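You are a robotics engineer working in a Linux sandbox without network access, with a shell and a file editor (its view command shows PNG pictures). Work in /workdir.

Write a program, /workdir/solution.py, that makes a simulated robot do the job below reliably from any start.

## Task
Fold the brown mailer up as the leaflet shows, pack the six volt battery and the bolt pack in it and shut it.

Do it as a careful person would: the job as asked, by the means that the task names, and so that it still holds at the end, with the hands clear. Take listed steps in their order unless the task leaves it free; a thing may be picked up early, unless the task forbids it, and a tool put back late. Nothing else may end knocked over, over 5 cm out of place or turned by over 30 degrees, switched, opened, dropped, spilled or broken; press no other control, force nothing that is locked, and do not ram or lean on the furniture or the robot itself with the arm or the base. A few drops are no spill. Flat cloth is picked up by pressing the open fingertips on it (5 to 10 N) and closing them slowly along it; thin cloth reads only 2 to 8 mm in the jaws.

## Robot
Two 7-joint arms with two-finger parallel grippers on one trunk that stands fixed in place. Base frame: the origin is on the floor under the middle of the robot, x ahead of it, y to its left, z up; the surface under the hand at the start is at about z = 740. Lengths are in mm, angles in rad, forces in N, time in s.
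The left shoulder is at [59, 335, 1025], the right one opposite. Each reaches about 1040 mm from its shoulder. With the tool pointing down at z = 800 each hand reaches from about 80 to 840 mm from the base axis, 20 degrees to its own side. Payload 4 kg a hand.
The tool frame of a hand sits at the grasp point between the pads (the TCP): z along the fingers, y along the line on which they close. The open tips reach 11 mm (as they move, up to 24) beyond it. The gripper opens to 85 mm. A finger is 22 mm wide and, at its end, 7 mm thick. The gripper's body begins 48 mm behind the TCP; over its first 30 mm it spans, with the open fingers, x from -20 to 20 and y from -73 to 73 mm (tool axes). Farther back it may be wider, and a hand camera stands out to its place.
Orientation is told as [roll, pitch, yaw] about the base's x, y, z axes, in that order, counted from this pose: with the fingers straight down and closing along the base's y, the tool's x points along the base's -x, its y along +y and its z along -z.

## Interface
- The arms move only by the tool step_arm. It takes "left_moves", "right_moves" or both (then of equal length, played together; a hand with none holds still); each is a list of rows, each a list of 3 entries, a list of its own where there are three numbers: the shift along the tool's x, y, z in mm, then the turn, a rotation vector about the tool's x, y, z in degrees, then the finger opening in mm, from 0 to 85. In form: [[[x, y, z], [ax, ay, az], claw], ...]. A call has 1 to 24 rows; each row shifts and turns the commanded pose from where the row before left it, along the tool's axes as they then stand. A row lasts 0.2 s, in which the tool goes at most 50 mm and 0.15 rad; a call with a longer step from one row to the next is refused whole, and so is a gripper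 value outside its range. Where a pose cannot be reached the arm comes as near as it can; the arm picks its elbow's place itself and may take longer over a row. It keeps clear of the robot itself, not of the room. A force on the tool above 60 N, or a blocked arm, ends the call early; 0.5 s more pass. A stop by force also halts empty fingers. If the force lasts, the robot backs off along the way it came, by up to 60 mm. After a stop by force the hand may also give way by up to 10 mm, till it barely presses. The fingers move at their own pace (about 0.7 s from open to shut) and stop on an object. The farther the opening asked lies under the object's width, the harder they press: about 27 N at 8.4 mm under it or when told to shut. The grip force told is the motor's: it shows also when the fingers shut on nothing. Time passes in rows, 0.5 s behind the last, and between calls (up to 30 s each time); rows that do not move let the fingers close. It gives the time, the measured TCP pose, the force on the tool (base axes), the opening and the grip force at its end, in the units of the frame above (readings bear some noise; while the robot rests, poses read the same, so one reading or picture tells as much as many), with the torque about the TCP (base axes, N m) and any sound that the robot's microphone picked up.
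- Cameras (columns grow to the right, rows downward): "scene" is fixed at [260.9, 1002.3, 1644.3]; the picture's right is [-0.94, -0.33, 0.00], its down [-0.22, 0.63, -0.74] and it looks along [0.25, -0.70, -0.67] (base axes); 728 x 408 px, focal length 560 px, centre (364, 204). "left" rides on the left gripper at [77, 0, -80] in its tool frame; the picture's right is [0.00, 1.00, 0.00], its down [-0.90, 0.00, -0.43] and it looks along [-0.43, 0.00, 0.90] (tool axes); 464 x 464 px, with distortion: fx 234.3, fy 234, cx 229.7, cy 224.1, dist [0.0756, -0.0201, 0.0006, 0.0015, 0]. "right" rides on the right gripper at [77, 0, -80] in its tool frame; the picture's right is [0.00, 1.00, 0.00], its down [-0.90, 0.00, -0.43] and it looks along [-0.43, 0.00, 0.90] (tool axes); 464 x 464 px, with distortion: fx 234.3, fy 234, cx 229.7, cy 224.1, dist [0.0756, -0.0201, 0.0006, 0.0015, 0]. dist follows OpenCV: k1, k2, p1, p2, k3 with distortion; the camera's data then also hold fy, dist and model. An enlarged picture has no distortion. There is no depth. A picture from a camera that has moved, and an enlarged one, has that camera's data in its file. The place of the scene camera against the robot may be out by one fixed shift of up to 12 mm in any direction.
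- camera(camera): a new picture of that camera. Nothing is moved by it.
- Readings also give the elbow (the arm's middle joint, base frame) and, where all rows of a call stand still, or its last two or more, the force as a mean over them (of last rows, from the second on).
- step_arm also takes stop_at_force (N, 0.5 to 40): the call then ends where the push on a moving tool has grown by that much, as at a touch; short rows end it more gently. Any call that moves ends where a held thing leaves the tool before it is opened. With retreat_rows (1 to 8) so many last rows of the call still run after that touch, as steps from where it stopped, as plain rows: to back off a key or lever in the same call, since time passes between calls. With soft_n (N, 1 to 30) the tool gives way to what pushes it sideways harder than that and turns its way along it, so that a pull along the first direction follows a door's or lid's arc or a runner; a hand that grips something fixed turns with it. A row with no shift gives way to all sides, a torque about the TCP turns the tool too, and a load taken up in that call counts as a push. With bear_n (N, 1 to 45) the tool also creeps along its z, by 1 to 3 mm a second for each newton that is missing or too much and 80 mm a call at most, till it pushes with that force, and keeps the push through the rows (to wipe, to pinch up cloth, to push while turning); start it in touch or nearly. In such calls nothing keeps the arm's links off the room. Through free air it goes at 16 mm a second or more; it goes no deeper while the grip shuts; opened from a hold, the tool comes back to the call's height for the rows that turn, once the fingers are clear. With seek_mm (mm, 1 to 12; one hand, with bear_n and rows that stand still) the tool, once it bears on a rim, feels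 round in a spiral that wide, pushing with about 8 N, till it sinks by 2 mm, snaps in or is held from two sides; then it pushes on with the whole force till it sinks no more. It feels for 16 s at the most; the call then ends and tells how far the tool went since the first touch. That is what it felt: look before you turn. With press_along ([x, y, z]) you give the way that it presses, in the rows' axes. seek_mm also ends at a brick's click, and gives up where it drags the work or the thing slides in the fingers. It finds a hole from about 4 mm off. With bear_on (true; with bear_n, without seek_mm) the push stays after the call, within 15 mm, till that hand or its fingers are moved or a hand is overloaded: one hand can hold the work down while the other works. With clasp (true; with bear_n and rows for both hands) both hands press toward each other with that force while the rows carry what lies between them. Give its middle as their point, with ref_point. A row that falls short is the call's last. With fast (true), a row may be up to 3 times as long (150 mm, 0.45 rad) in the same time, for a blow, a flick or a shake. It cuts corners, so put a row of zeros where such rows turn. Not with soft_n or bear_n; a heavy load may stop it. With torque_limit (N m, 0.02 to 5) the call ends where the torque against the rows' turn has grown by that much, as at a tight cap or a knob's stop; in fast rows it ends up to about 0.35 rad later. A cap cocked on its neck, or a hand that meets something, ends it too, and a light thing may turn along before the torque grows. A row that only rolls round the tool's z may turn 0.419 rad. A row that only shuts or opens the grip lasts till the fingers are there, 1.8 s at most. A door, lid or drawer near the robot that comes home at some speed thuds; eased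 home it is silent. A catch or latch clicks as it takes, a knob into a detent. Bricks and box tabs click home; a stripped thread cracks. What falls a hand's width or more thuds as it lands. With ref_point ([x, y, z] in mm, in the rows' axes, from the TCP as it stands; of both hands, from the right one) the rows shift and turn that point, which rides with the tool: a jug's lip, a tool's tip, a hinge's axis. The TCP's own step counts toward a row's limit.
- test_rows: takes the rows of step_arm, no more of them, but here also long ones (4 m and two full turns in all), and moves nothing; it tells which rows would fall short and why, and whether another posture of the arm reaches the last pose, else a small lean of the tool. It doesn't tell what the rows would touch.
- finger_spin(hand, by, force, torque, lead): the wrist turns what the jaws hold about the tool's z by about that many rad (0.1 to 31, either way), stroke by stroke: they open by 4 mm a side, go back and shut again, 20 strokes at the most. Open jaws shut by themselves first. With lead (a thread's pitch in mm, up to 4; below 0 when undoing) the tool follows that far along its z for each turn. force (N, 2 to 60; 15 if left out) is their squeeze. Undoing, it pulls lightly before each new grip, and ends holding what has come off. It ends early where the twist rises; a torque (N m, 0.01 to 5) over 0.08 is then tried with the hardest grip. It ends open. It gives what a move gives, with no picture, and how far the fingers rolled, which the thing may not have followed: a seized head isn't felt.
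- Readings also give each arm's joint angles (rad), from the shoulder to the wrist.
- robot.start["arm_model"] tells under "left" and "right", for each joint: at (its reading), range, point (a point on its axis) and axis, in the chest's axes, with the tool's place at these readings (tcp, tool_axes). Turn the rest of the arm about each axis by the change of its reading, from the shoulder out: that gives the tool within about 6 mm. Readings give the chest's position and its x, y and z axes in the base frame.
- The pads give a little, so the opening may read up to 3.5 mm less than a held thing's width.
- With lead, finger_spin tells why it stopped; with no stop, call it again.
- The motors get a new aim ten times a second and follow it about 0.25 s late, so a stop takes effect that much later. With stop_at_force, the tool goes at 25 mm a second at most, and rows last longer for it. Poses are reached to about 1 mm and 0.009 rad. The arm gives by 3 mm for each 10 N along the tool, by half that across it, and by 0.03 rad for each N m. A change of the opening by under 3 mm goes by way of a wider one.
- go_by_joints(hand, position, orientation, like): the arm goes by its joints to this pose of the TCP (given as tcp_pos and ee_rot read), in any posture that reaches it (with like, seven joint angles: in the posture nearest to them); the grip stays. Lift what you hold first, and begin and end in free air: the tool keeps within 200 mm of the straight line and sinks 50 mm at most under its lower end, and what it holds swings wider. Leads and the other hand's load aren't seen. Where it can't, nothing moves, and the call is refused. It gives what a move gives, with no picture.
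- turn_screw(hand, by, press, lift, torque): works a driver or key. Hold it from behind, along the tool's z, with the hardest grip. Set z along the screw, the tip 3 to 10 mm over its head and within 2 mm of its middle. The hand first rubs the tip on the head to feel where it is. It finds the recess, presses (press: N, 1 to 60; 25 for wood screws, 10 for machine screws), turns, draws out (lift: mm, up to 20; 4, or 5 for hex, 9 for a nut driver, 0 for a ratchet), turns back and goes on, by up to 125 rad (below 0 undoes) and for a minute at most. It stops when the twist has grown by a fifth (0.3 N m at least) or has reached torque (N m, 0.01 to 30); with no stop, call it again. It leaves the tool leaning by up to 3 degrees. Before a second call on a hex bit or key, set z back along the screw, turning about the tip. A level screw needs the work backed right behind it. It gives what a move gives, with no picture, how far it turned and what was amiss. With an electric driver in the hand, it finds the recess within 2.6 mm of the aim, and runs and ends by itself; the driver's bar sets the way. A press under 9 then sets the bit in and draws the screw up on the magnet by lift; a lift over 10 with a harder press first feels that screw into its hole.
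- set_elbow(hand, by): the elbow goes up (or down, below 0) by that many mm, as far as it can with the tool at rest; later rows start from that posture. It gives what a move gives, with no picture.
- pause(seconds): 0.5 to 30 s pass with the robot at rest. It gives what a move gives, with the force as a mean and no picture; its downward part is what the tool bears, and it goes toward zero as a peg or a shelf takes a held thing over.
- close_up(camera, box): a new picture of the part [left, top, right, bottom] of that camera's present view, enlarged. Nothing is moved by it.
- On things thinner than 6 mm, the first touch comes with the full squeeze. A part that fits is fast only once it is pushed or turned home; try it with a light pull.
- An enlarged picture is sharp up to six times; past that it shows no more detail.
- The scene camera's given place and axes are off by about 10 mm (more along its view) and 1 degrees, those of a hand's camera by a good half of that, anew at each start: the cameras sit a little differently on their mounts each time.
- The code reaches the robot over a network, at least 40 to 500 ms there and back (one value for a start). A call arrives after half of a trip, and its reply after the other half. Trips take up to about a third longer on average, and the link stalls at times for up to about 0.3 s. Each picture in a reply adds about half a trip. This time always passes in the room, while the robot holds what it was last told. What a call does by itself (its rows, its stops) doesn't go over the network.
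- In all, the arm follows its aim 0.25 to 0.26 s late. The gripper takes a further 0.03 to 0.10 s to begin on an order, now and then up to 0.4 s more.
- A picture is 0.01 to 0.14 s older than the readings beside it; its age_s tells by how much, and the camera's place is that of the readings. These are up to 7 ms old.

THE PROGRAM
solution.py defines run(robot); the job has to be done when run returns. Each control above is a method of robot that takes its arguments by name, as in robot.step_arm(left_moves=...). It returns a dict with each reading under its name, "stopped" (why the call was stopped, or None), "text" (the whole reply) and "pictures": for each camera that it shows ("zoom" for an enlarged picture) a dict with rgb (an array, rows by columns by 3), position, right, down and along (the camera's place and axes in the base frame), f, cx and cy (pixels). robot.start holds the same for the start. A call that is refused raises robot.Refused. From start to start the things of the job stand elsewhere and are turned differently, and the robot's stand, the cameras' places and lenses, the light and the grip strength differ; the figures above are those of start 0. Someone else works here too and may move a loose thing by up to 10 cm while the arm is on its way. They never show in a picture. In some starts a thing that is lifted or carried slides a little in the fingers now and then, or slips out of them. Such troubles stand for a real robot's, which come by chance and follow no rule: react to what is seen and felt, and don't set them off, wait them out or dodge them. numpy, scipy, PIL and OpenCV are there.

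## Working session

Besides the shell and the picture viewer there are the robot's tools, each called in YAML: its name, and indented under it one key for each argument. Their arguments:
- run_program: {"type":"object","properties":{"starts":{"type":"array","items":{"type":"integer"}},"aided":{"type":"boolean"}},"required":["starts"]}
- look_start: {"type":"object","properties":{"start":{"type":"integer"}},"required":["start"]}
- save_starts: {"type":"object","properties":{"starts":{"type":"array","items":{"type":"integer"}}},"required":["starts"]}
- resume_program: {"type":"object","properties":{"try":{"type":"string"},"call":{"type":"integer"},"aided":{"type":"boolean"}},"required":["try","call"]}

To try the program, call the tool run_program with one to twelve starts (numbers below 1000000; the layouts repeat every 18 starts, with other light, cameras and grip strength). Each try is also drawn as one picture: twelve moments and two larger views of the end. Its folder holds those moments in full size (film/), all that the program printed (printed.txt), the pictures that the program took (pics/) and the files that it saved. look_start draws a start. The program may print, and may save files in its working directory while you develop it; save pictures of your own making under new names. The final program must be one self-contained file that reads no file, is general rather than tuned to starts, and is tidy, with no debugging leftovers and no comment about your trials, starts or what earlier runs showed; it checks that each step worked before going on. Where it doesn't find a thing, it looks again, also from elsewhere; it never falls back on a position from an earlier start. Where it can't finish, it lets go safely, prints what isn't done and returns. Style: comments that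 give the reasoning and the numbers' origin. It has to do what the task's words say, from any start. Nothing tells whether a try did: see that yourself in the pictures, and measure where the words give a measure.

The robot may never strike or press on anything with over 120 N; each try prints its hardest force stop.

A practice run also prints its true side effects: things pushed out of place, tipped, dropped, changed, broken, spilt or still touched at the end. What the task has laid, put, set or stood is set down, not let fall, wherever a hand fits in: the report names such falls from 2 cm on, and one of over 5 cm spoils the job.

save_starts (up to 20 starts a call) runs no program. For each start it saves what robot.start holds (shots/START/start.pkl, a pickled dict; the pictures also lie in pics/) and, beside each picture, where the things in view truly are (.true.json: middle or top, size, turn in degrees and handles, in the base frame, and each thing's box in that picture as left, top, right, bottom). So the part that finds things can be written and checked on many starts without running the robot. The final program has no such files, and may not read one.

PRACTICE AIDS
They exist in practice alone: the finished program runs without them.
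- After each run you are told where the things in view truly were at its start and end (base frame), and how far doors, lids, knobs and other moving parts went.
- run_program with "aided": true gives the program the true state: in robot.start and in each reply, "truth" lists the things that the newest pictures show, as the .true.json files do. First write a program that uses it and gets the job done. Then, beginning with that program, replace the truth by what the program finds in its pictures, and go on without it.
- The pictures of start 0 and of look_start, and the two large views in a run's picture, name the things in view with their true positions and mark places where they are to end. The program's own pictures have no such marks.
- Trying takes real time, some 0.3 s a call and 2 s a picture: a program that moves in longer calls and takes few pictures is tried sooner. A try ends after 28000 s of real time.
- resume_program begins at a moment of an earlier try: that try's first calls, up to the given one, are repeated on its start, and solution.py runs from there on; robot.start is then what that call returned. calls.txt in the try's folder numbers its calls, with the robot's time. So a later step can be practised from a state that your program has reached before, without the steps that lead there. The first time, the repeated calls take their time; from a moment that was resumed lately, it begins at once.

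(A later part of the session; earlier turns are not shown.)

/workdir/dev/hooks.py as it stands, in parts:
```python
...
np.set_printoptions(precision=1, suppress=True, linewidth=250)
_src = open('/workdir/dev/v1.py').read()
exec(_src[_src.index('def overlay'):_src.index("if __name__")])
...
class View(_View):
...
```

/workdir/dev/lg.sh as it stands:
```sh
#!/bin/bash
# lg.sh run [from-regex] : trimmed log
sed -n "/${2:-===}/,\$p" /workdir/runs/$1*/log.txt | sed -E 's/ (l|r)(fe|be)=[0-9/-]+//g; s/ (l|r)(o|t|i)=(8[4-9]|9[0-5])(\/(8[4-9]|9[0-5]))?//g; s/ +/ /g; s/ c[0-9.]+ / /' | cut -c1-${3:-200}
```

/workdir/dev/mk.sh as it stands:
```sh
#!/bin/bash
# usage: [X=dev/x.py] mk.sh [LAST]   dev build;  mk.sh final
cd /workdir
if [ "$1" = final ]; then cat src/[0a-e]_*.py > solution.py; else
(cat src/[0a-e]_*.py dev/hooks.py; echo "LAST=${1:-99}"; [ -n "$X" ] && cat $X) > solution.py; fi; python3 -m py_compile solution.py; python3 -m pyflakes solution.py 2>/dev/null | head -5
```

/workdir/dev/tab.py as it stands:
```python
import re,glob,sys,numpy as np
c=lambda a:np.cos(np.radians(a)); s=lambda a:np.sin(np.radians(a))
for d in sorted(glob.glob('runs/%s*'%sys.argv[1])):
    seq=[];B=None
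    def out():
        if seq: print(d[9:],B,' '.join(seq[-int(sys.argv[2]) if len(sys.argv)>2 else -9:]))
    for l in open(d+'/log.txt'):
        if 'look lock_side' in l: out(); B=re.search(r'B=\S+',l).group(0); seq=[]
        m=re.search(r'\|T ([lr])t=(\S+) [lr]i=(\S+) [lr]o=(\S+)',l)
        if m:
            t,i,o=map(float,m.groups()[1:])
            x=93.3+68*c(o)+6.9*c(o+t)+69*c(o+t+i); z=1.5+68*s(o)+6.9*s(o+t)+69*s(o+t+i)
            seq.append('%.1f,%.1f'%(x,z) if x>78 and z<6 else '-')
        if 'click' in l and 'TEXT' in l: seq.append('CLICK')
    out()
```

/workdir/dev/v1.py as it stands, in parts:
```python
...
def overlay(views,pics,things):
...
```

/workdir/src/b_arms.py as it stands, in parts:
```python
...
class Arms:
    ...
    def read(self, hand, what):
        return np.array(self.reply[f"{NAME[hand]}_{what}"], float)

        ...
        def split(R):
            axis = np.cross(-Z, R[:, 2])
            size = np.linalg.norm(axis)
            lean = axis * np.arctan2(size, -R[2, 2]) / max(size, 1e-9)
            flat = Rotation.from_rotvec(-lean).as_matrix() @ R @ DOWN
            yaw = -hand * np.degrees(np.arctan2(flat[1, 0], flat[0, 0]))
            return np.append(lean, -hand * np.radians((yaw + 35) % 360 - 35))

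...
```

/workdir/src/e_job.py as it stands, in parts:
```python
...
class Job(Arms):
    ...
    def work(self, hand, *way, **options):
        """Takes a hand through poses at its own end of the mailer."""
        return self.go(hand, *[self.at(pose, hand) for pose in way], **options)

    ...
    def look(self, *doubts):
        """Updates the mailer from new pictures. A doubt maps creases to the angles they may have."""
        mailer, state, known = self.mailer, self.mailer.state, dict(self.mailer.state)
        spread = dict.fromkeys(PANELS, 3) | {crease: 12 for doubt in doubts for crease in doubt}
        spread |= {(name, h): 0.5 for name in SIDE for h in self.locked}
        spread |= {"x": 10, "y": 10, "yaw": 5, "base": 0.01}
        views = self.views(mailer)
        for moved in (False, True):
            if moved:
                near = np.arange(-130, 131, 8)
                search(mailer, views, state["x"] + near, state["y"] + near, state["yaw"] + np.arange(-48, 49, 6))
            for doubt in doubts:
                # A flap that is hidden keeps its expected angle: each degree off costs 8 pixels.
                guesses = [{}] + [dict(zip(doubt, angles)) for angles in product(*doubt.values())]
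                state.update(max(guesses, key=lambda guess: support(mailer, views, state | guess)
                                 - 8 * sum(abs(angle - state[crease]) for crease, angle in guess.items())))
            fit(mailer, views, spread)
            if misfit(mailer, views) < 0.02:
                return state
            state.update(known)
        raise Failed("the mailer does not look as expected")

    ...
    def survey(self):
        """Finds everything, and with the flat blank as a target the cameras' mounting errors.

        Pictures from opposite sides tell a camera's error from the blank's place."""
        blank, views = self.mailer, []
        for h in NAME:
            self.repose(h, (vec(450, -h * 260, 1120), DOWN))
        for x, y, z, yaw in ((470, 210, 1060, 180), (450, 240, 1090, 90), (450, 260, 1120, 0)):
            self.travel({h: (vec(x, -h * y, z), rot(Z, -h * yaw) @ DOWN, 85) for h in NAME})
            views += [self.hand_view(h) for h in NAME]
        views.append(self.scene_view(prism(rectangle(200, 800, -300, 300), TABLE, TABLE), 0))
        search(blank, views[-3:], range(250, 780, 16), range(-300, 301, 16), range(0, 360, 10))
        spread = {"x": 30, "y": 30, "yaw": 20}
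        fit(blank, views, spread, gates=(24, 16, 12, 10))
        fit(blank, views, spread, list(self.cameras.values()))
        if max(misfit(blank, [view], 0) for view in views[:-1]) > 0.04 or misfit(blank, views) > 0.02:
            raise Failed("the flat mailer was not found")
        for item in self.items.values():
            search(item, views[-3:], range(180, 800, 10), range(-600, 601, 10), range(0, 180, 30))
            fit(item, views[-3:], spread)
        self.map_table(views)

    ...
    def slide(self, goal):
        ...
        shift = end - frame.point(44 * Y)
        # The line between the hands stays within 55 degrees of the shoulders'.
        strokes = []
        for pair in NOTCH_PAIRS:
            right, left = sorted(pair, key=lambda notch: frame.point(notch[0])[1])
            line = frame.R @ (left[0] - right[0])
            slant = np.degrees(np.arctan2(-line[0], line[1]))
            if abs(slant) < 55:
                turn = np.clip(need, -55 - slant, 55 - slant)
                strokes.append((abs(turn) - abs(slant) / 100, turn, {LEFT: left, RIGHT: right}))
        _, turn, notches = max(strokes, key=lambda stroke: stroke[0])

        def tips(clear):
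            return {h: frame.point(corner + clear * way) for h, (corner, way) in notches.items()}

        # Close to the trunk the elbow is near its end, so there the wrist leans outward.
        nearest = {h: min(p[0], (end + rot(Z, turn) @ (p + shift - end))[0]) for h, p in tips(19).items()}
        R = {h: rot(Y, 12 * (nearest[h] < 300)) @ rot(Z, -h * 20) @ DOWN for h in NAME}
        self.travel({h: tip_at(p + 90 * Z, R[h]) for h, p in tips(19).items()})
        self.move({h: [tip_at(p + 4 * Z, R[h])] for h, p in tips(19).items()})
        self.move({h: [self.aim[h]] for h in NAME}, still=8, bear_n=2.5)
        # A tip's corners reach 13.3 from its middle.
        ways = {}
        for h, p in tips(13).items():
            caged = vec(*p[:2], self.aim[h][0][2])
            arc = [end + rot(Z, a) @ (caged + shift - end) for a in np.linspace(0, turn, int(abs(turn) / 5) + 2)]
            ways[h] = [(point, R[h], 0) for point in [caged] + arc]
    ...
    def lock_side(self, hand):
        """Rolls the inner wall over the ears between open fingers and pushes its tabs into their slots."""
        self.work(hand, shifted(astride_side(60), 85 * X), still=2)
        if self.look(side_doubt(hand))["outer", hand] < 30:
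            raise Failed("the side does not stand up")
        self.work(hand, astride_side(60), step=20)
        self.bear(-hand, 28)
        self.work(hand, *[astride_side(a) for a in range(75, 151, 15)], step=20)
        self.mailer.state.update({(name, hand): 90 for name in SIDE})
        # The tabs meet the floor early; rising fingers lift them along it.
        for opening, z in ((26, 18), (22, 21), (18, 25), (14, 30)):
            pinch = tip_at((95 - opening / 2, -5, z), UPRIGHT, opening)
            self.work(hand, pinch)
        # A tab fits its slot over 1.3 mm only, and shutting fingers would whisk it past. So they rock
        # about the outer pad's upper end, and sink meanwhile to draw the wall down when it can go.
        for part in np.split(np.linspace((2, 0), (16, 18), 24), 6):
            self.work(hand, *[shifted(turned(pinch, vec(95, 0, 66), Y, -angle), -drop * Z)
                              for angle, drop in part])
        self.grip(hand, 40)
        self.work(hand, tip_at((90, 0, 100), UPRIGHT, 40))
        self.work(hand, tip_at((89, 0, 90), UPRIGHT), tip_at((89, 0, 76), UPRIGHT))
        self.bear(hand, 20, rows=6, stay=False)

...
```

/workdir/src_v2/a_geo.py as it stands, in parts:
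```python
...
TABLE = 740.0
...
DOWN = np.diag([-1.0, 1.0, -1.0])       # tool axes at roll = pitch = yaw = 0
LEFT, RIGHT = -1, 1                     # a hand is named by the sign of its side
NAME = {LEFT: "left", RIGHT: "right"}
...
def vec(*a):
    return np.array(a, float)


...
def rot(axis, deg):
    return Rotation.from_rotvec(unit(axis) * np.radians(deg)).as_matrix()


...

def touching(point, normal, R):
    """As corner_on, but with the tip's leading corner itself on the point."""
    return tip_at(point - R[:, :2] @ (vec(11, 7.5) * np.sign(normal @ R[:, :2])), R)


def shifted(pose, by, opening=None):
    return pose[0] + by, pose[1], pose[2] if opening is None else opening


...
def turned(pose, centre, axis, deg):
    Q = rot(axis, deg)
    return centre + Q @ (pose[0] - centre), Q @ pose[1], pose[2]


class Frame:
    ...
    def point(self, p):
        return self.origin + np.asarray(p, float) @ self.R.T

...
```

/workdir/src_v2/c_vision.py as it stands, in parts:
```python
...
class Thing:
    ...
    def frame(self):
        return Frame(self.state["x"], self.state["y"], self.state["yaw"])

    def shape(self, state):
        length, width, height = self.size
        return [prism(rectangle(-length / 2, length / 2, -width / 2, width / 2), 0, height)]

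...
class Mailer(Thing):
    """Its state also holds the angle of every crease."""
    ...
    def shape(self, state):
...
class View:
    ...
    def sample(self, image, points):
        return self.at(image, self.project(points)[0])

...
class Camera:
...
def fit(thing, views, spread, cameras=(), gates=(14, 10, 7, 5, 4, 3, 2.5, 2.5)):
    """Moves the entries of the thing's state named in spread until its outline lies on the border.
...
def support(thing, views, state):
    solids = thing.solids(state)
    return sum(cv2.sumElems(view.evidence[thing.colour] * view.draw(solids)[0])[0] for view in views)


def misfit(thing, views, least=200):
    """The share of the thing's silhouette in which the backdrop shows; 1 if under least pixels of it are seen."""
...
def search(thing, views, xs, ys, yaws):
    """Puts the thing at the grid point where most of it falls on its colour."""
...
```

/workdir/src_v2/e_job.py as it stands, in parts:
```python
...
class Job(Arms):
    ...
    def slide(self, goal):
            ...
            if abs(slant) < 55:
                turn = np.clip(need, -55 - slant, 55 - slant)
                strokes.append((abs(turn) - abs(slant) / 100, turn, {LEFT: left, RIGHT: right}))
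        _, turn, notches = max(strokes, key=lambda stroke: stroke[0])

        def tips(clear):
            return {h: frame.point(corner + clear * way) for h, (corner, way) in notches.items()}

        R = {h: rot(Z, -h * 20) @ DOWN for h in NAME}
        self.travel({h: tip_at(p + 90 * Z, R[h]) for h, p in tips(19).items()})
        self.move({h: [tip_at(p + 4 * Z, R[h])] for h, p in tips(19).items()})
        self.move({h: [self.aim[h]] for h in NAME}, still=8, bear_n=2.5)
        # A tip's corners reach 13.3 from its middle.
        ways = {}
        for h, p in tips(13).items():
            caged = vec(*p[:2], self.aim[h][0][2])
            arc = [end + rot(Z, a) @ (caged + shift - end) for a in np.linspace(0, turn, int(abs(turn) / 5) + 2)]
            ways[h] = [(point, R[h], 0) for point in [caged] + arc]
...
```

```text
truly, at the end (base frame, mm): brown mailer middle [476.0, -11.0, 741.0], turned -90.0 degrees; six volt battery middle [531.0, 427.0, 752.0], turned 20.0 degrees; brown mailer inside top [480.0, -11.0, 743.0], turned -90.0 degrees; bolt pack middle [581.0, -426.0, 749.0], turned -20.0 degrees; brown mailer right lid wing middle [538.0, -118.0, 861.0], turned to 0.0 degrees (shut 90.0, open 0.0); brown mailer left lid wing middle [538.0, 96.0, 861.0], turned to 1.3 degrees (shut 90.0, open 0.0); brown mailer right wall top middle [476.0, -101.0, 809.0], turned to 91.0 degrees (shut 90.0, open 0.0); brown mailer left wall top middle [476.0, 79.0, 810.0], turned to 89.9 degrees (shut 90.0, open 0.0); brown mailer right front ear middle [444.0, -101.0, 775.0], turned to 89.5 degrees (shut 90.0, open 0.0); brown mailer right outer wall middle [476.0, -104.0, 776.0], turned to 89.6 degrees (shut 90.0, open 0.0); brown mailer left front ear middle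 [445.0, 79.0, 775.0], turned to 89.5 degrees (shut 90.0, open 0.0); brown mailer left outer wall middle [476.0, 83.0, 776.0], turned to 89.6 degrees (shut 90.0, open 0.0); brown mailer right inner wall middle [476.0, -97.0, 776.0], turned to 88.4 degrees (shut 90.0, open 0.0); brown mailer tuck flap middle [543.0, -11.0, 944.0], turned to 0.3 degrees (shut 90.0, open 0.0); brown mailer left inner wall middle [476.0, 76.0, 776.0], turned to 89.5 degrees (shut 90.0, open 0.0); brown mailer right back ear middle [508.0, -101.0, 776.0], turned to 89.5 degrees (shut 90.0, open 0.0)
truly, parts that move: brown mailer tuck flap turns from 90 (shut) to 0 (open) degrees: -0 at the start, -0 to 0.3 on the way, 0.3 at the end; brown mailer front wall turns from 90 (shut) to 0 (open) degrees: 0 at the start, 0 to 146.3 on the way, 87.4 at the end; brown mailer lid turns from 90 (shut) to 0 (open) degrees: -0 at the start, -0 to 9 on the way, 0.5 at the end; brown mailer left front ear turns from 90 (shut) to 0 (open) degrees: -0 at the start, -27.1 to 158.7 on the way, 89.5 at the end; brown mailer right lid wing turns from 90 (shut) to 0 (open) degrees: 0 at the start, 0 to 0 on the way, 0 at the end; brown mailer left lid wing turns from 90 (shut) to 0 (open) degrees: 0 at the start, 0 to 1.8 on the way, 1.3 at the end; brown mailer back wall turns from 90 (shut) to 0 (open) degrees: -0 at the start, -0.3 to 151.5 on the way, 85.9 at the end; brown mailer left outer wall turns from 90 (shut) to 0 (open) degrees: -0 at the start, -3.1 to 90.4 on the way, 89.6 at the end
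Not done: packing the battery, packing the bolt pack, folding the left wing, folding the right wing, shutting the lid.

start 16: the program ran to its end; ended at 100 s after 64 calls; force stops 0; side effects: none; picture: runs/046_start16/film.png
truly, at the start (base frame, mm): brown mailer middle [631.0, -3.0, 741.0], turned 59.0 degrees; six volt battery middle [450.0, 389.0, 752.0], turned -122.0 degrees; brown mailer inside top [627.0, -1.0, 743.0], turned 59.0 degrees; bolt pack middle [654.0, -236.0, 749.0], turned 133.0 degrees; brown mailer right lid wing middle [536.0, 178.0, 741.0], turned to 0.0 degrees (shut 90.0, open 0.0); brown mailer left inner wall middle [528.0, -177.0, 741.0], turned to 0.0 degrees (shut 90.0, open 0.0); brown mailer left wall top middle [546.0, -145.0, 741.0], turned to 0.0 degrees (shut 90.0, open 0.0); brown mailer tuck flap middle [410.0, 128.0, 741.0], turned to -0.0 degrees (shut 90.0, open 0.0); brown mailer left outer wall middle [566.0, -113.0, 741.0], turned to -0.0 degrees (shut 90.0, open 0.0); brown mailer lid middle [481.0, 86.0, 741.0], turned to -0.0 degrees (shut 90.0, open 0.0); brown mailer left back ear middle [498.0, -57.0, 741.0], turned to 0.0 degrees (shut 90.0, open 0.0); brown mailer right back ear middle [615.0, 139.0, 741.0], turned to 0.0 degrees (shut 90.0, open 0.0); brown mailer left front ear middle [647.0, -146.0, 741.0], turned to -0.0 degrees (shut 90.0, open 0.0); brown mailer back wall middle [555.0, 42.0, 741.0], turned to -0.0 degrees (shut 90.0, open 0.0); brown mailer left lid wing middle [426.0, -6.0, 741.0], turned to 0.0 degrees (shut 90.0, open 0.0); brown mailer right wall top middle [715.0, 138.0, 741.0], turned to 0.0 degrees (shut 90.0, open 0.0)
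truly, at the end (base frame, mm): brown mailer middle [631.0, -3.0, 741.0], turned 59.0 degrees; six volt battery middle [452.0, 426.0, 752.0], turned -160.0 degrees; brown mailer inside top [627.0, -1.0, 743.0], turned 59.0 degrees; bolt pack middle [614.0, -423.0, 749.0], turned 160.0 degrees; brown mailer left back ear middle [498.0, -57.0, 741.0], turned to 0.0 degrees (shut 90.0, open 0.0); brown mailer left wall top middle [546.0, -145.0, 741.0], turned to 0.0 degrees (shut 90.0, open 0.0); brown mailer left outer wall middle [566.0, -113.0, 741.0], turned to -0.0 degrees (shut 90.0, open 0.0); brown mailer left inner wall middle [528.0, -177.0, 741.0], turned to 0.0 degrees (shut 90.0, open 0.0); brown mailer left lid wing middle [426.0, -6.0, 741.0], turned to 0.0 degrees (shut 90.0, open 0.0); brown mailer back wall middle [555.0, 42.0, 741.0], turned to -0.0 degrees (shut 90.0, open 0.0); brown mailer left front ear middle [647.0, -146.0, 741.0], turned to -0.0 degrees (shut 90.0, open 0.0); brown mailer lid middle [481.0, 86.0, 741.0], turned to -0.0 degrees (shut 90.0, open 0.0); brown mailer front wall middle [706.0, -48.0, 741.0], turned to 0.0 degrees (shut 90.0, open 0.0); brown mailer tuck flap middle [410.0, 128.0, 741.0], turned to -0.0 degrees (shut 90.0, open 0.0); brown mailer right back ear middle [615.0, 139.0, 741.0], turned to 0.0 degrees (shut 90.0, open 0.0); brown mailer right lid wing middle [536.0, 178.0, 741.0], turned to 0.0 degrees (shut 90.0, open 0.0)
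truly, parts that move: brown mailer right lid wing turns from 90 (shut) to 0 (open) degrees: 0 at the start, 0 to 0 on the way, 0 at the end; brown mailer left inner wall turns from 90 (shut) to 0 (open) degrees: 0 at the start, 0 to 0 on the way, 0 at the end; brown mailer left wall top turns from 90 (shut) to 0 (open) degrees: 0 at the start, 0 to 0 on the way, 0 at the end; brown mailer tuck flap turns from 90 (shut) to 0 (open) degrees: -0 at the start, -0 to -0 on the way, -0 at the end; brown mailer left outer wall turns from 90 (shut) to 0 (open) degrees: -0 at the start, -0 to -0 on the way, -0 at the end; brown mailer lid turns from 90 (shut) to 0 (open) degrees: -0 at the start, -0 to -0 on the way, -0 at the end; brown mailer left back ear turns from 90 (shut) to 0 (open) degrees: 0 at the start, 0 to 0 on the way, 0 at the end; brown mailer right back ear turns from 90 (shut) to 0 (open) degrees: 0 at the start, 0 to 0 on the way, 0 at the end
folding the front wall: a pose was out of reach
while letting go: a pose was out of reach
folding the front wall: a pose was out of reach
while letting go: a pose was out of reach
folding the front wall: a pose was out of reach
while letting go: a pose was out of reach
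folding the front wall: a pose was out of reach
while letting go: a pose was out of reach
folding the front wall: a pose was out of reach
while letting go: a pose was out of reach
Not done: folding the front wall, folding the back wall, folding the right ears, folding the left ears, locking the left side, locking the right side, packing the battery, packing the bolt pack, folding the left wing, folding the right wing, shutting the lid.
```

```bash
cd /workdir && python3 dev/tab.py 046 12 | grep -v None; for s in 8 13 16; do echo "## $s"; dev/lg.sh 046_start$s '=== 3' 150 | head -16; done
```

```text
start1 B=85/84 - 78.7,3.2 80.2,3.1 81.9,3.1 CLICK 86.9,1.7 86.9,1.7 85.7,1.8 85.7,1.8 85.7,1.8 86.9,-0.0 -
start1 B=85 85.6,1.9 85.7,1.8 CLICK 85.7,1.7 85.7,1.7 86.8,1.6 86.8,1.6 86.8,1.6 85.6,1.6 85.6,1.6 85.6,1.6 86.9,-0.0
start10 B=85/86 78.7,3.2 79.3,3.2 79.8,3.1 85.5,3.0 CLICK 86.9,1.7 86.9,1.7 85.7,1.7 85.7,1.7 85.7,1.7 86.9,-0.0 -
start10 B=85 - 78.1,3.2 79.6,3.2 81.2,3.1 85.3,3.0 CLICK 86.9,1.7 86.9,1.7 85.7,1.8 85.7,1.8 85.7,1.8 86.8,0.2
start11 B=87/88 - - 84.1,3.0 85.3,3.0 CLICK 86.9,1.7 86.9,1.7 85.7,1.8 85.7,1.8 85.7,1.8 86.9,0.3 -
start11 B=88 - - 79.5,3.1 84.7,3.0 85.3,3.0 CLICK 86.9,1.7 86.9,1.7 85.7,1.7 85.7,1.7 85.7,1.7 86.8,-0.0
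start12 B=85/86 85.7,1.8 85.7,1.6 85.6,1.6 86.8,1.5 86.8,1.4 86.8,1.4 86.9,1.4 85.6,1.5 85.6,1.5 85.6,1.5 86.9,-0.0 -
start12 B=88/89 - - 82.9,3.1 84.1,3.0 CLICK 86.9,1.7 86.9,1.7 87.0,1.6 85.7,1.7 85.7,1.7 85.7,1.7 86.9,0.4
start15 B=86/85 - 79.0,3.1 84.2,3.0 84.3,3.0 86.9,1.9 CLICK 86.9,1.7 85.7,1.8 85.7,1.8 85.7,1.8 86.8,0.4 -
start15 B=86 - 78.7,3.2 80.8,3.1 82.0,3.1 84.9,3.0 CLICK 86.7,1.7 86.9,1.7 85.7,1.8 85.7,1.8 85.7,1.8 86.9,0.4
## 8
[36 58s] === 3 folding the front wall
[37 60s] . let_go l F[-0.5 0.1 -0.9] g85.2 tip[521.3 116.3 197.6] 
[38 61s] . let_go r F[-0.1 1.1 -0.6] g84.9 tip[-330.1 120.9 196. ] 
[39 63s] . inspect l F[0.7 0.2 0.1] g60.5 tip[263.2 19.4 241. ] r F[-0.2 0.9 -0.6] g60.0 tip[-254.2 57.8 239.3] 
[42 63s] look inspect mf0.000 [535.2 -88.7 94.2] err[-0. -0.7 -0.1] tilt0
[43 66s] . slide l F[-0.3 -0.3 1. ] g0.0 tip[159.2 -72.2 89.2] r F[0.8 0. 0.2] g0.0 tip[-97.6 235.4 90.3] 
[44 67s] . slide l F[-0.3 0.6 0.6] g0.0 tip[159.8 -75.5 4.9] r F[0.6 0.6 0.1] g0.0 tip[-97. 235.1 5.9] 
[45 70s] . slide l F[0.1 1. 2.7] g0.0 tip[159.1 -74.6 2.3] r F[ 0.1 -0.6 3.2] g0.0 tip[-97.4 234.5 -0.1] 
[46 75s] . slide l F[ 0.1 0.7 -0.1] g0.0 tip[246.7 266.4 2.3] r F[-1.6 -1.1 3.8] g0.0 tip[-104.5 94.3 -0.2] 
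[47 76s] . slide l F[1.4 1.7 4.9] g0.0 tip[225.6 288.2 2.2] r F[-0.7 -0.8 2.9] g0.0 tip[-94.6 61.2 -0.1] 
[48 78s] . slide l F[ 0.4 -0.6 -0.5] g0.0 tip[225.5 287.8 201.8] r F[ 0. -0.6 0.6] g0.0 tip[-95.4 62.4 200.1] 
[49 80s] . inspect l F[ 0.5 0. -0.2] g59.8 tip[ 39.9 -259.7 238.8] r F[1.1 1.9 0.1] g60.4 tip[ 39.8 259.6 240.2] 
[52 80s] lookBAD inspect mf0.388 [390. 44. 180.] err[-148.2 77. 86. ] tilt0
[53 82s] . inspect l F[-0.5 -0.5 0.6] g59.8 tip[ 39.9 -259.5 239.7] r F[-0.7 -0.8 -0.4] g60.4 tip[ 39.9 259.4 240.2] 
[56 82s] lookBAD inspect mf0.388 [390. 44. 180.] err[-148.2 77. 86. ] tilt0
[57 87s] . inspect l F[-0.9 -0.5 -1.4] g59.8 tip[ 111.7 -191.8 298.9] r F[ 0. 0.4 -0.3] g60.4 tip[110.4 190.6 299.9] 
## 13
[42 65s] === 3 folding the front wall
[43 67s] . let_go l F[ 0.7 0.1 -0.1] g85.4 tip[-288.6 371. 196.5] 
[44 68s] . let_go r F[ 0.3 -1.2 0.8] g85.1 tip[ 268.4 -295.9 199. ] 
[45 71s] . inspect l F[0. 0.4 0.2] g60.5 tip[-153.4 213.7 239.5] r F[-0.7 -0.5 -0.4] g60.7 tip[ 85.1 -249.9 239.2] 
[48 71s] look inspect mf0.001 [508.9 -38. 333.1] err[-0.5 -0. -0.1] tilt0
[49 75s] . slide l F[-0.5 0.5 0. ] g0.0 tip[-157.8 74.8 91.1] r F[ 0.9 0.5 -0.6] g0.0 tip[159.1 -74. 92.5] 
[50 76s] . slide l F[-0.2 -0.3 -0.4] g0.0 tip[-160.7 74.1 3.8] r F[ 1. -0.5 -0.5] g0.0 tip[159. -76.9 2.7] 
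[51 78s] . slide l F[-0.6 0.9 2.7] g0.0 tip[-160.7 74. -0. ] r F[-0.5 -0.4 4.1] g0.0 tip[158.8 -77.3 2. ] 
[52 84s] . slide l F[-5.3 3.4 2.5] g0.0 tip[ -3.6 170.1 -0.1] r F[ 1.2 -4.3 4.4] g0.0 tip[-175.6 -122.2 1.9] 
[53 86s] . slide l F[ 0.2 -1. -0.4] g0.0 tip[ -3.6 169.3 197.5] r F[ 0. -0.6 0.2] g0.0 tip[-176.2 -121.2 199.5] 
[54 88s] . let_go l F[-0.9 -0.3 0.3] g0.0 tip[-151.5 67.2 288.1] 
[55 90s] . inspect l F[0.4 0.3 0.5] g60.1 tip[-194.7 -175.1 239.2] r F[-0.1 0.8 0.1] g60.1 tip[239. 107.6 240.4] 
[58 90s] lookBAD inspect mf0.431 [443.3 24.2 236.6] err[-108.9 84.2 -70.8] tilt0
[59 94s] . inspect l F[-0.6 0.7 0.6] g60.1 tip[-195.1 -176.5 241.1] r F[-0.6 0.4 0.4] g60.1 tip[240.1 109.7 239.3] 
[62 94s] lookBAD inspect mf0.427 [443.3 24.2 236.6] err[-108.9 84.2 -70.8] tilt0
[63 99s] . inspect l F[0.8 1.1 0.4] g60.1 tip[ -99.4 -195.8 299.1] r F[-0.2 -0.1 -0.2] g60.1 tip[223.4 13.4 300.9] 
## 16
[36 50s] === 3 folding the front wall
[37 52s] . let_go l F[-0.4 0.6 0.1] g85.2 tip[276.7 374.6 196.9] 
[38 53s] . let_go r F[-0.3 0.3 -0.2] g84.8 tip[-369.5 -201.4 197.4] 
[39 55s] . inspect l F[-1.1 -0.5 1.1] g60.5 tip[201.1 167. 242.2] r F[ 0.2 -0.9 -0.3] g60.2 tip[-242.5 -98.4 240.2] 
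[42 55s] look inspect mf0.001 [630.5 -3.6 59.2] err[-0.5 -0.3 -0.1] tilt0
[43 59s] . slide l F[-0.5 0.5 0.3] g0.6 tip[162.6 -43.9 104.1] r F[-0.9 1.1 0.1] g0.2 tip[-159.4 74. 89. ] 
[44 60s] . slide l F[0.1 0. 0.4] g0.6 tip[162.9 -44.9 103.3] r F[-0.2 0. -0.3] g0.2 tip[-159.4 74.2 90.7] 
[44 60s] FAILED folding the front wall Failed('a pose was out of reach') 
[45 60s] . let_go l F[-0.2 -0.1 0.5] g0.6 tip[162.4 -43.1 123.4] 
[46 61s] . let_go l F[-0.5 0.1 0. ] g0.6 tip[162.6 -41.4 133.4] 
[47 62s] . let_go l F[-0.2 -0.2 -0.1] g0.6 tip[161.9 -40.3 146. ] 
[48 64s] . let_go l F[0.4 0. 0. ] g0.6 tip[163. -38.3 155.3] 
[48 64s] FAILED folding the front wall Failed('a pose was out of reach') 
[49 64s] . let_go l F[0. 0.1 0.5] g0.6 tip[162.3 -35.2 174.1] 
[50 65s] . let_go l F[0.2 0.3 0.3] g0.6 tip[162.7 -33.7 186.3] 
[51 66s] . let_go l F[0.7 0. 0.1] g0.6 tip[162.3 -31.2 197.9] 
```

```bash
cd /workdir && sed -n 110,263p src/c_vision.py; sed -n '/^def overlay/,/^if __name__/p' dev/v1.py; ls runs/046_start14/pics | head -16 | tr '\n' ' '; cat runs/046_start14/pics/$(ls runs/046_start14/pics | grep json | sed -n 3p) | cut -c1-600
```

```text
        # Against the table, card reads (0.3, 0.33), grey and white things (0.15, 0.1),
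        # the battery (-0.7, 0.6) and the pack (0.2, 1.3). Each share is 0 on the
        # table, 1 on the thing and a half on its border.
        self.share = {"card": (u + v) / 0.63, "green": (v - u) / 0.9, "yellow": v / 0.9}
        self.mask = {"card": lit & (u + v > 0.47) & (u > 0.2) & (abs(v - 1.15 * u) < 0.17),
                     "green": lit & (v - u > 0.45) & (u < -0.12) & (v > 0.12),
                     "yellow": lit & (v > 0.7) & (u > 0) & (v > 2.3 * u)}
        self.backdrop = {colour: self.table | self.mask["card"] & (colour != "card") for colour in self.mask}
        # 1 where the colour is, -1 where it can't be, 0 where something may hide it.
        self.evidence = {colour: np.float32(mask) - self.backdrop[colour] for colour, mask in self.mask.items()}
        self.borders = {}

    def table_hue(self, lit):
        """The coolest large patch of colour where the work lies."""
        spots = np.mgrid[350:650:8, -560:560:8, TABLE:TABLE + 1].reshape(3, -1).T
        hues = self.sample(self.hue, spots)[self.sample(lit, spots)]
        warmth = hues.sum(axis=1)
        return np.median(hues[warmth < np.percentile(warmth, 10) + 0.08], axis=0)

    def project(self, points):
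        shift, turn = self.camera.error[:3], cv2.Rodrigues(np.radians(self.camera.error[3:]))[0]
        q = ((points - self.position) @ self.axes.T - shift) @ turn
        return self.c + self.f * q[..., :2] / np.maximum(q[..., 2:], 1e-3), q[..., 2]

    def at(self, image, pixels):
        """The image's values at pixels; zero outside of it."""
        inside = ((pixels > -0.5) & (pixels < self.size - 0.5)).all(axis=-1)
        u, v = np.moveaxis(np.where(inside[..., None], pixels + 0.5, 0).astype(int), -1, 0)
        return image[v, u] * inside.reshape(inside.shape + (1,) * (image.ndim - 2))

    def sample(self, image, points):
        return self.at(image, self.project(points)[0])

    def border(self, colour):
        """Points on the colour's border with the backdrop, and their outward normals."""
        if colour not in self.borders:
            share = self.share[colour]
            inner = (share > 0.5).astype(np.uint8)
            v, u = np.nonzero(inner - cv2.erode(inner, cv2.getStructuringElement(cv2.MORPH_CROSS, (3, 3))))
            slope = np.column_stack([cv2.Sobel(share, cv2.CV_32F, dx, 1 - dx)[v, u] for dx in (1, 0)]) / 8
            steep = np.linalg.norm(slope, axis=1, keepdims=True) + 1e-6
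            normals = -slope / steep
            points = np.column_stack([u, v]) + normals * np.minimum((share[v, u, None] - 0.5) / steep, 1)
            keep = (self.at(self.mask[colour], points - 3 * normals)
                    & self.at(self.backdrop[colour], points + 4 * normals))
            self.borders[colour] = points[keep], normals[keep]
        return self.borders[colour]

    def draw(self, solids):
        """The solids' silhouette, and the edges of their hulls as pairs of corner numbers."""
        pixels, depth = self.project(np.vstack(solids))
        image, edges, first = np.zeros(self.size[::-1], np.uint8), [], 0
        for solid in solids:
            own = np.arange(first, first + len(solid))
            first += len(solid)
            if depth[own].min() > 15:
                hull = own[cv2.convexHull(pixels[own].astype(np.float32), returnPoints=False)[:, 0]]
                cv2.fillConvexPoly(image, np.round(pixels[hull] * 16).astype(np.int32), 1, shift=4)
                edges += zip(hull, np.roll(hull, -1))
        return image, np.array(edges, int).reshape(-1, 2), pixels

    def match(self, colour, solids, gate):
        """Border points within gate pixels of the silhouette, each with its edge."""
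        image, edges, pixels = self.draw(solids)
        points, normals = self.border(colour)
        start, run = pixels[edges[:, 0]], pixels[edges[:, 1]] - pixels[edges[:, 0]]
        length = np.linalg.norm(run, axis=1) + 1e-9
        counts = np.minimum(length / 1.5, 600).astype(int)
        edge = np.repeat(np.arange(len(edges)), counts)
        t = (np.arange(len(edge)) - (np.cumsum(counts) - counts)[edge] + 0.5) / counts[edge]
        spots = start[edge] + run[edge] * t[:, None]
        outward = (run / length[:, None])[edge, ::-1] * (1, -1)
        free = self.at(1 - image, spots + 2.5 * outward) > 0
        if not free.any() or not len(points):
            return points[:0], edges[:0]
        # Normals count as well, so that a point does not take an edge that faces away.
        tree = cKDTree(np.hstack([spots, 1.5 * gate * outward])[free])
        distance, nearest = tree.query(np.hstack([points, 1.5 * gate * normals]))
        near = distance < 1.3 * gate
        return points[near], edges[edge[free][nearest[near]]]

    def offsets(self, corners, points, edges):
        pixels = self.project(corners)[0]
        a, run = pixels[edges[:, 0]], pixels[edges[:, 1]] - pixels[edges[:, 0]]
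        d = points - a
        return (d[:, 0] * run[:, 1] - d[:, 1] * run[:, 0]) / (np.linalg.norm(run, axis=1) + 1e-9)


class Camera:
    def __init__(self, name, spread):
        self.name, self.spread, self.table_hue = name, spread, None
        self.error = np.zeros(6)            # shift and turn on its mount, in its own axes


def fit(thing, views, spread, cameras=(), gates=(14, 10, 7, 5, 4, 3, 2.5, 2.5)):
    """Moves the entries of the thing's state named in spread until its outline lies on the border.

    spread tells how far each may be off; the cameras given have their mounting
    error fitted too. Returns how far each entry may still be off."""
    keys = list(spread)
    prior = np.concatenate([[thing.state[k] for k in keys]] + [np.zeros(6) for _ in cameras])
    loose = np.concatenate([list(spread.values())] + [camera.spread for camera in cameras])
    p = np.concatenate([prior[:len(keys)]] + [camera.error for camera in cameras])

    def solids(p):
        thing.state.update(zip(keys, p))
        for camera, error in zip(cameras, p[len(keys):].reshape(-1, 6)):
            camera.error = error
        return thing.solids(thing.state)

    def offsets(p):
        corners = np.vstack(solids(p))
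        return np.concatenate([view.offsets(corners, *pair) for view, pair in zip(views, pairs)])

    for gate in gates:
        pairs = [view.match(thing.colour, solids(p), gate) for view in views]
        r = offsets(p)
        J = np.column_stack([(offsets(p + 0.01 * e) - r) / 0.01 for e in np.eye(len(p))])
        # Neighbouring points err together, so each counts as good to 3 pixels only.
        weighted = J.T / (1 + (2.5 * r / gate) ** 2) / 3 ** 2
        covariance = np.linalg.inv(weighted @ J + np.diag(1 / loose ** 2))
        p = p - covariance @ (weighted @ r + (p - prior) / loose ** 2)
    solids(p)
    return dict(zip(keys, np.sqrt(np.diag(covariance))))


def support(thing, views, state):
    solids = thing.solids(state)
    return sum(cv2.sumElems(view.evidence[thing.colour] * view.draw(solids)[0])[0] for view in views)


def misfit(thing, views, least=200):
    """The share of the thing's silhouette in which the backdrop shows; 1 if under least pixels of it are seen."""
    solids, right, wrong = thing.solids(thing.state), 0, 0
    for view in views:
        core = cv2.erode(view.draw(solids)[0], np.ones((5, 5), np.uint8)) > 0
        right += np.count_nonzero(core & view.mask[thing.colour])
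        wrong += np.count_nonzero(core & view.backdrop[thing.colour])
    return wrong / max(right + wrong, 200) if right >= least else 1.0


def search(thing, views, xs, ys, yaws):
    """Puts the thing at the grid point where most of it falls on its colour."""
    spots = np.vstack([(solid + solid.mean(axis=0) * k) / (1 + k)
                       for solid in thing.shape(thing.state) for k in (0.2, 1.5)])
    spots = spots[::max(1, len(spots) // 150) | 1]
    places = np.array([(x, y, TABLE + thing.state["z"]) for x in xs for y in ys])
    images, best = [view.evidence[thing.colour] for view in views], -np.inf
    for yaw in yaws:
        points = places[:, None] + spots @ rot(Z, yaw).T
        score = sum(view.sample(image, points).sum(axis=1) for view, image in zip(views, images))
        if score.max() > best:
            best = score.max()
            thing.state.update(zip(("x", "y"), places[score.argmax()]), yaw=yaw)
def overlay(views,pics,things):
    out=[]
    for v,p in zip(views,pics):
        im=p['rgb'].copy()
        if p.get('dist') is not None: im=cv2.undistort(im,np.array([[v.f[0],0,v.c[0]],[0,v.f[1],v.c[1]],[0,0,1]]),np.array(p['dist'],float))
        im=cv2.resize(im[...,::-1],None,fx=2,fy=2,interpolation=cv2.INTER_CUBIC)
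        for t in things:
            _,e,px=v.draw(t.solids(t.state))
            for a,b in e: cv2.line(im,tuple(np.round((px[a]*2+.5)*16).astype(int).tolist()),tuple(np.round((px[b]*2+.5)*16).astype(int).tolist()),(255,255,0),1,cv2.LINE_AA,4)
            for q in v.border(t.colour)[0]: im[min(int(q[1]*2+1),im.shape[0]-1),min(int(q[0]*2+1),im.shape[1]-1)]=(0,0,255)
        out.append(im)
    return out
PIV={'left outer wall':(-93.3,0),'right outer wall':(93.3,0),'back wall':(0,54),'front wall':(0,-54)}
FLAT={'left inner wall':(-201.6,0),'right inner wall':(201.6,0),'lid':(0,174.4),'tuck flap':(0,257.2),'left back ear':(-113.8,86.5),'right back ear':(113.8,86.5),'left front ear':(-113.8,-86.8),'right front ear':(113.8,-86.8),'left lid wing':(-107,174.2),'right lid wing':(107,174.2)}
def true_frame(T):
    m=T.get('brown mailer'); src=[];dst=[];ax=[]
    if m: src.append((0,0)); dst.append(m['centre'][:2])
    for n,p in PIV.items():
        t=T.get('brown mailer '+n)
        if t: src.append(p); dst.append(t['pivot'][:2]); d=unit(p); ax.append(np.arctan2(t['axis'][1],t['axis'][0])-np.arctan2(-d[0],d[1]))
    for n,p in FLAT.items():
        t=T.get('brown mailer '+n)
        if t and t['centre'][2]<743.5 and abs(t['now'])<2: src.append(p); dst.append(t['centre'][:2])
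    src=np.array(src,float);dst=np.array(dst,float); a=src-src.mean(0); c=dst-dst.mean(0)
    z=((c[:,0]+1j*c[:,1])*(a[:,0]-1j*a[:,1])).sum()+sum(np.exp(1j*x) for x in ax)*100**2
    if m: z+=np.exp(1j*np.radians(m['yaw']))*55**2
    yaw=np.degrees(np.angle(z)); o=dst.mean(0)-rot(Z,yaw)[:2,:2]@src.mean(0)
    return vec(o[0],o[1],yaw)
if __name__=='__main__':
000_left.json 000_left.png 000_right.json 000_right.png 000_scene.json 000_scene.png 005_left.json 005_left.png 006_right.json 006_right.png 008_left.json 008_left.png 009_right.json 009_right.png 012_left.json 012_left.png {"position": [336.5, 754.4, 1457.3], "right": [-1.0, -0.003, 0.0], "down": [-0.002, 0.673, -0.7397], "along": [0.0022, -0.7397, -0.673], "f": 416.8, "cx": 364.0, "cy": 204.0, "age_s": 0.057}
```

```bash
cd /workdir && cat > dev/sv.py <<'E'
# offline survey from a run's pictures: sv.py RUN [attempt] [pic]
import sys, glob, json
exec(''.join(open(f).read() for f in sorted(glob.glob('/workdir/src/[a-e]_*.py'))))
_src = open('/workdir/dev/v1.py').read(); exec(_src[_src.index('def overlay'):_src.index("if __name__")])
np.set_printoptions(precision=2, suppress=True, linewidth=200)
def load(f):
    p = json.load(open(f[:-4] + '.json')); p['rgb'] = cv2.imread(f)[..., ::-1].copy(); return p
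def go(run, k=0, pic=False):
    fs = sorted(glob.glob(f'/workdir/runs/{run}/pics/*.png'))
    scene = [f for f in fs if f.endswith('000_scene.png')][0]
    fs = [f for f in fs if '/000_' not in f][7 * k:7 * k + 7]
    cams = {h: Camera(NAME[h], vec(8, 8, 8, 0.6, 0.6, 0.6)) for h in NAME}; cams['scene'] = Camera("scene", vec(12, 12, 15, 1.2, 1.2, 1.2))
    View(cams['scene'], load(scene))
    pics = [load(f) for f in fs]
    views = [View(cams[LEFT if 'left' in f else RIGHT if 'right' in f else 'scene'], p) for f, p in zip(fs, pics)]
    blank = Mailer()
    search(blank, views[-3:], range(250, 780, 16), range(-300, 301, 16), range(0, 360, 10)); a = blank.frame.xyt
    spread = {"x": 30, "y": 30, "yaw": 20}
    fit(blank, views, spread, gates=(24, 16, 12, 10)); fit(blank, views, spread, list(cams.values()))
    print(run, a, blank.frame.xyt, np.array([misfit(blank, [v], 0) for v in views]), round(misfit(blank, views), 3), *[c.table_hue for c in cams.values()])
    if pic:
        ims = [cv2.resize(i, (i.shape[1] * 400 // i.shape[0], 400), interpolation=cv2.INTER_AREA) for i in overlay(views, pics, [blank])]
        row = lambda a: cv2.resize(np.hstack(a), (1600, 400))
        cv2.imwrite('/workdir/tmp/sv.jpg', np.vstack([row(ims[:4]), row(ims[4:])]))
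    return views, blank
if __name__ == '__main__':
    for r in sys.argv[1:]: go(r, 0, True)
E
python3 dev/sv.py 041_start9 046_start10 046_start14
```

```text
041_start9 [ 586. -124.   50.] [ 583.15 -128.73   49.13] [0.   0.19 0.09 0.18 0.06 0.15 0.16] 0.14 [-0.12 -0.06] [-0.15 -0.06] [-0.19 -0.09]
046_start10 [506.   4.  40.] [491.49  -3.69  30.98] [0.09 0.07 0.1  0.18 0.1  0.11 0.13] 0.107 [-0.11 -0.01] [-0.11 -0.02] [-0.1  -0.01]
046_start14 [538. -12.  40.] [526.09 -13.39  42.35] [0.23 0.2  0.08 0.19 0.13 0.11 0.15] 0.16 [-0.03  0.08] [-0.12  0.04] [-0.07  0.03]
```

View /workdir/tmp/sv.jpg

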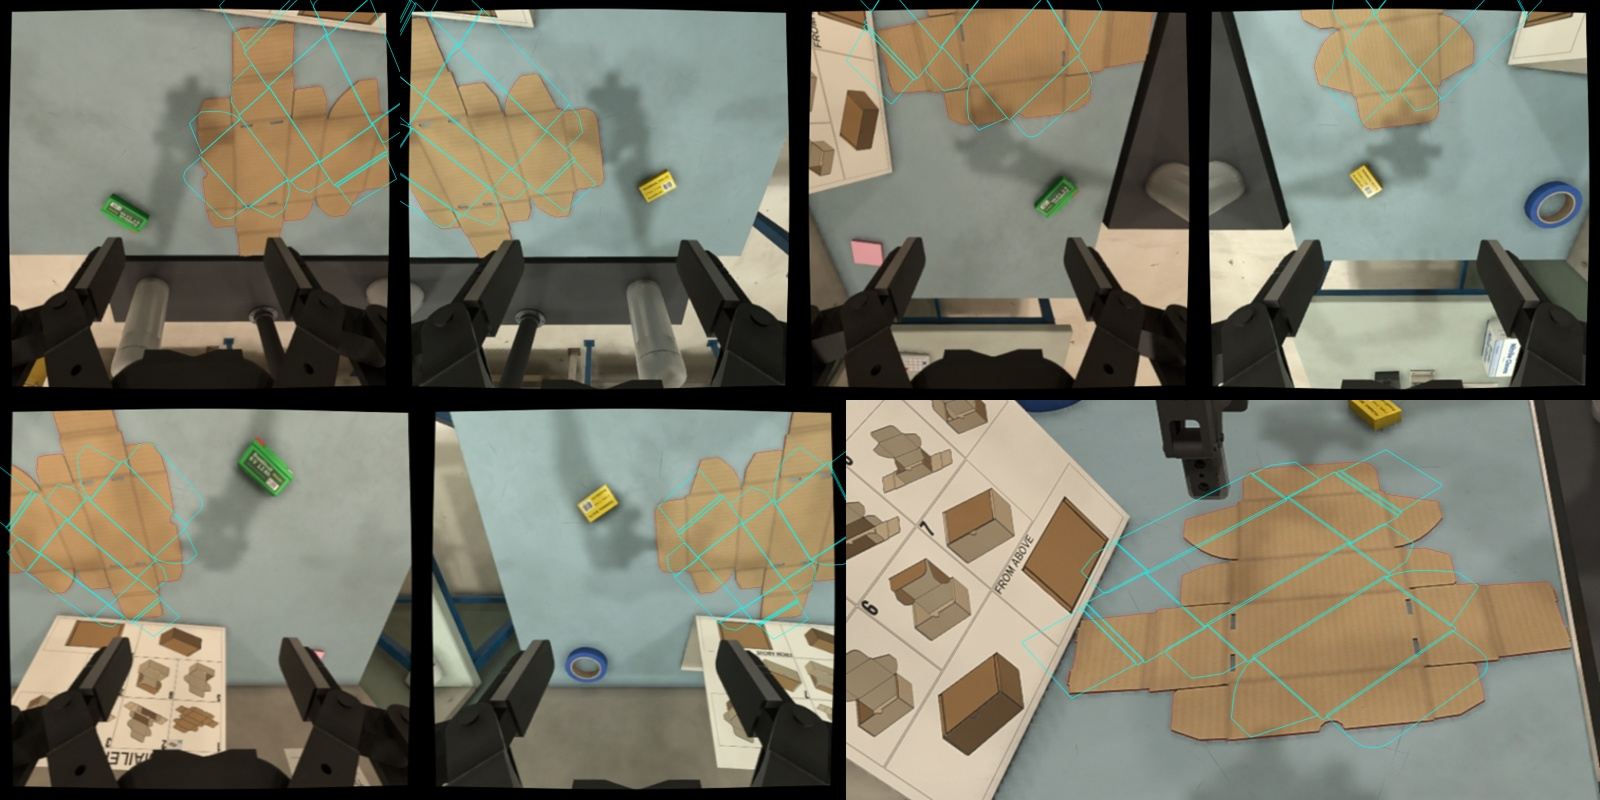

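```bash
cd /workdir && python3 - <<'E'
p='src/c_vision.py'; s=open(p).read()
old=s[s.index('def search('):]
new='''def search(thing, views, xs, ys, yaws):
    """Puts the thing at the grid point where most of it falls on its colour.

    Some 150 spots on it pick a place for each turn; the whole silhouette picks among those."""
    spots = np.vstack([(solid + solid.mean(axis=0) * k) / (1 + k)
                       for solid in thing.shape(thing.state) for k in (0.2, 1.5)])
    spots = spots[::max(1, len(spots) // 150) | 1]
    places = np.array([(x, y, TABLE + thing.state["z"]) for x in xs for y in ys])
    guesses = []
    for yaw in yaws:
        points = places[:, None] + spots @ rot(Z, yaw).T
        score = sum(view.sample(view.evidence[thing.colour], points).sum(axis=1) for view in views)
        guesses += [{"x": x, "y": y, "yaw": yaw} for x, y, _ in places[np.argsort(score)[-3:]]]
    thing.state.update(max(guesses, key=lambda guess: support(thing, views, thing.state | guess)))
'''
s=s.replace(old,new); open(p,'w').write(s)
E
cat > tmp/allsv.py <<'E'
import sys,glob,os,io,contextlib
sys.argv=['x']; exec(open('/workdir/dev/sv.py').read().split("if __name__ == '__main__':\n    for r")[0])
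from multiprocessing import Pool
def one(r):
    with contextlib.redirect_stdout(io.StringIO()):
        try: v,b=go(r)
        except Exception as e: return r,repr(e)[:40]
    return r,round(max(misfit(b,[x],0) for x in v[:-1]),3),round(misfit(b,v),3)
rs=[os.path.basename(d) for d in sorted(glob.glob('/workdir/runs/*')) if d.split('/')[-1][:3] in ('040','041','046','037','036','035','034','033')]
with Pool(os.cpu_count()) as p:
    res=p.map(one,rs)
print(len(res),[r for r in res if len(r)<3 or r[1]>0.01 or r[2]>0.005])
E
nproc; time python3 tmp/allsv.py
```

```text
2
38 [('035_start4', "IndexError('list index out of range')")]
real	0m45.914s
user	1m21.418s
sys	0m6.809s
```

```bash
cd /workdir && python3 - <<'E'
p='src/e_job.py'; s=open(p).read()
def rep(a,b):
    global s
    assert s.count(a)==1,(s.count(a),a); s=s.replace(a,b)
rep('''        # Close to the trunk the elbow is near its end, so there the wrist leans outward.
        nearest = {h: min(p[0], (end + rot(Z, turn) @ (p + shift - end))[0]) for h, p in tips(19).items()}
        R = {h: rot(Y, 12 * (nearest[h] < 300)) @ rot(Z, -h * 20) @ DOWN for h in NAME}
''','''        R = {h: rot(Z, -h * 20) @ DOWN for h in NAME}
''')
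rep('''                turn = np.clip(need, -55 - slant, 55 - slant)
                strokes.append((abs(turn) - abs(slant) / 100, turn, {LEFT: left, RIGHT: right}))
''','''                turn, notches = np.clip(need, -55 - slant, 55 - slant), {LEFT: left, RIGHT: right}
                # Pointing down, a hand reaches some 700 from its shoulder, and it starts 27 off the notch.
                far = max(np.linalg.norm(frame.point(notches[h][0])[:2] - (59, -h * 335)) for h in NAME)
                strokes.append((abs(turn) - abs(slant) / 100 - 10 * max(0, far - 665), turn, notches))
''')
rep('''                near = np.arange(-130, 131, 8)
                search(mailer, views, state["x"] + near, state["y"] + near, state["yaw"] + np.arange(-48, 49, 6))
''','''                # A slide may leave the flat blank anywhere; else it is moved by 100 at the most.
                shift, turn = (260, 180) if state["front"] < 8 else (130, 48)
                near, turns = np.linspace(-shift, shift, 33), np.linspace(-turn, turn, 37)
                search(mailer, views, state["x"] + near, state["y"] + near, state["yaw"] + turns)
                fit(mailer, views, ROUGHLY, gates=WIDE_GATES)
''')
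rep('''        spread = {"x": 30, "y": 30, "yaw": 20}
        fit(blank, views, spread, gates=(24, 16, 12, 10))
        fit(blank, views, spread, list(self.cameras.values()))
''','''        fit(blank, views, ROUGHLY, gates=WIDE_GATES)
        fit(blank, views, ROUGHLY, list(self.cameras.values()))
''')
rep('''            fit(item, views[-3:], spread)''','''            fit(item, views[-3:], ROUGHLY)''')
rep('''        for part in np.split(np.linspace((2, 0), (16, 18), 24), 6):
            self.work(hand, *[shifted(turned(pinch, vec(95, 0, 66), Y, -angle), -drop * Z)
                              for angle, drop in part])
''','''        for part in np.split(np.linspace((2, 0), (16, 18), 24), 6):
            self.work(hand, *[shifted(turned(pinch, vec(95, 0, 66), Y, -angle), -drop * Z) for angle, drop in part])
''')
open(p,'w').write(s)
p='src/c_vision.py'; s=open(p).read()
rep('''def fit(thing''','''# How far a search's grid may leave a thing off, and the gates in pixels that draw it in from there.
ROUGHLY, WIDE_GATES = {"x": 30, "y": 30, "yaw": 20}, (24, 16, 12, 10)


def fit(thing''')
open(p,'w').write(s)
p='src/a_geo.py'; s=open(p).read()
old=s[s.index('def touching'):s.index('def shifted')]; rep(old,'')
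open(p,'w').write(s)
E
grep -n touching src/*.py; dev/mk.sh
```

```text
(no output)
```

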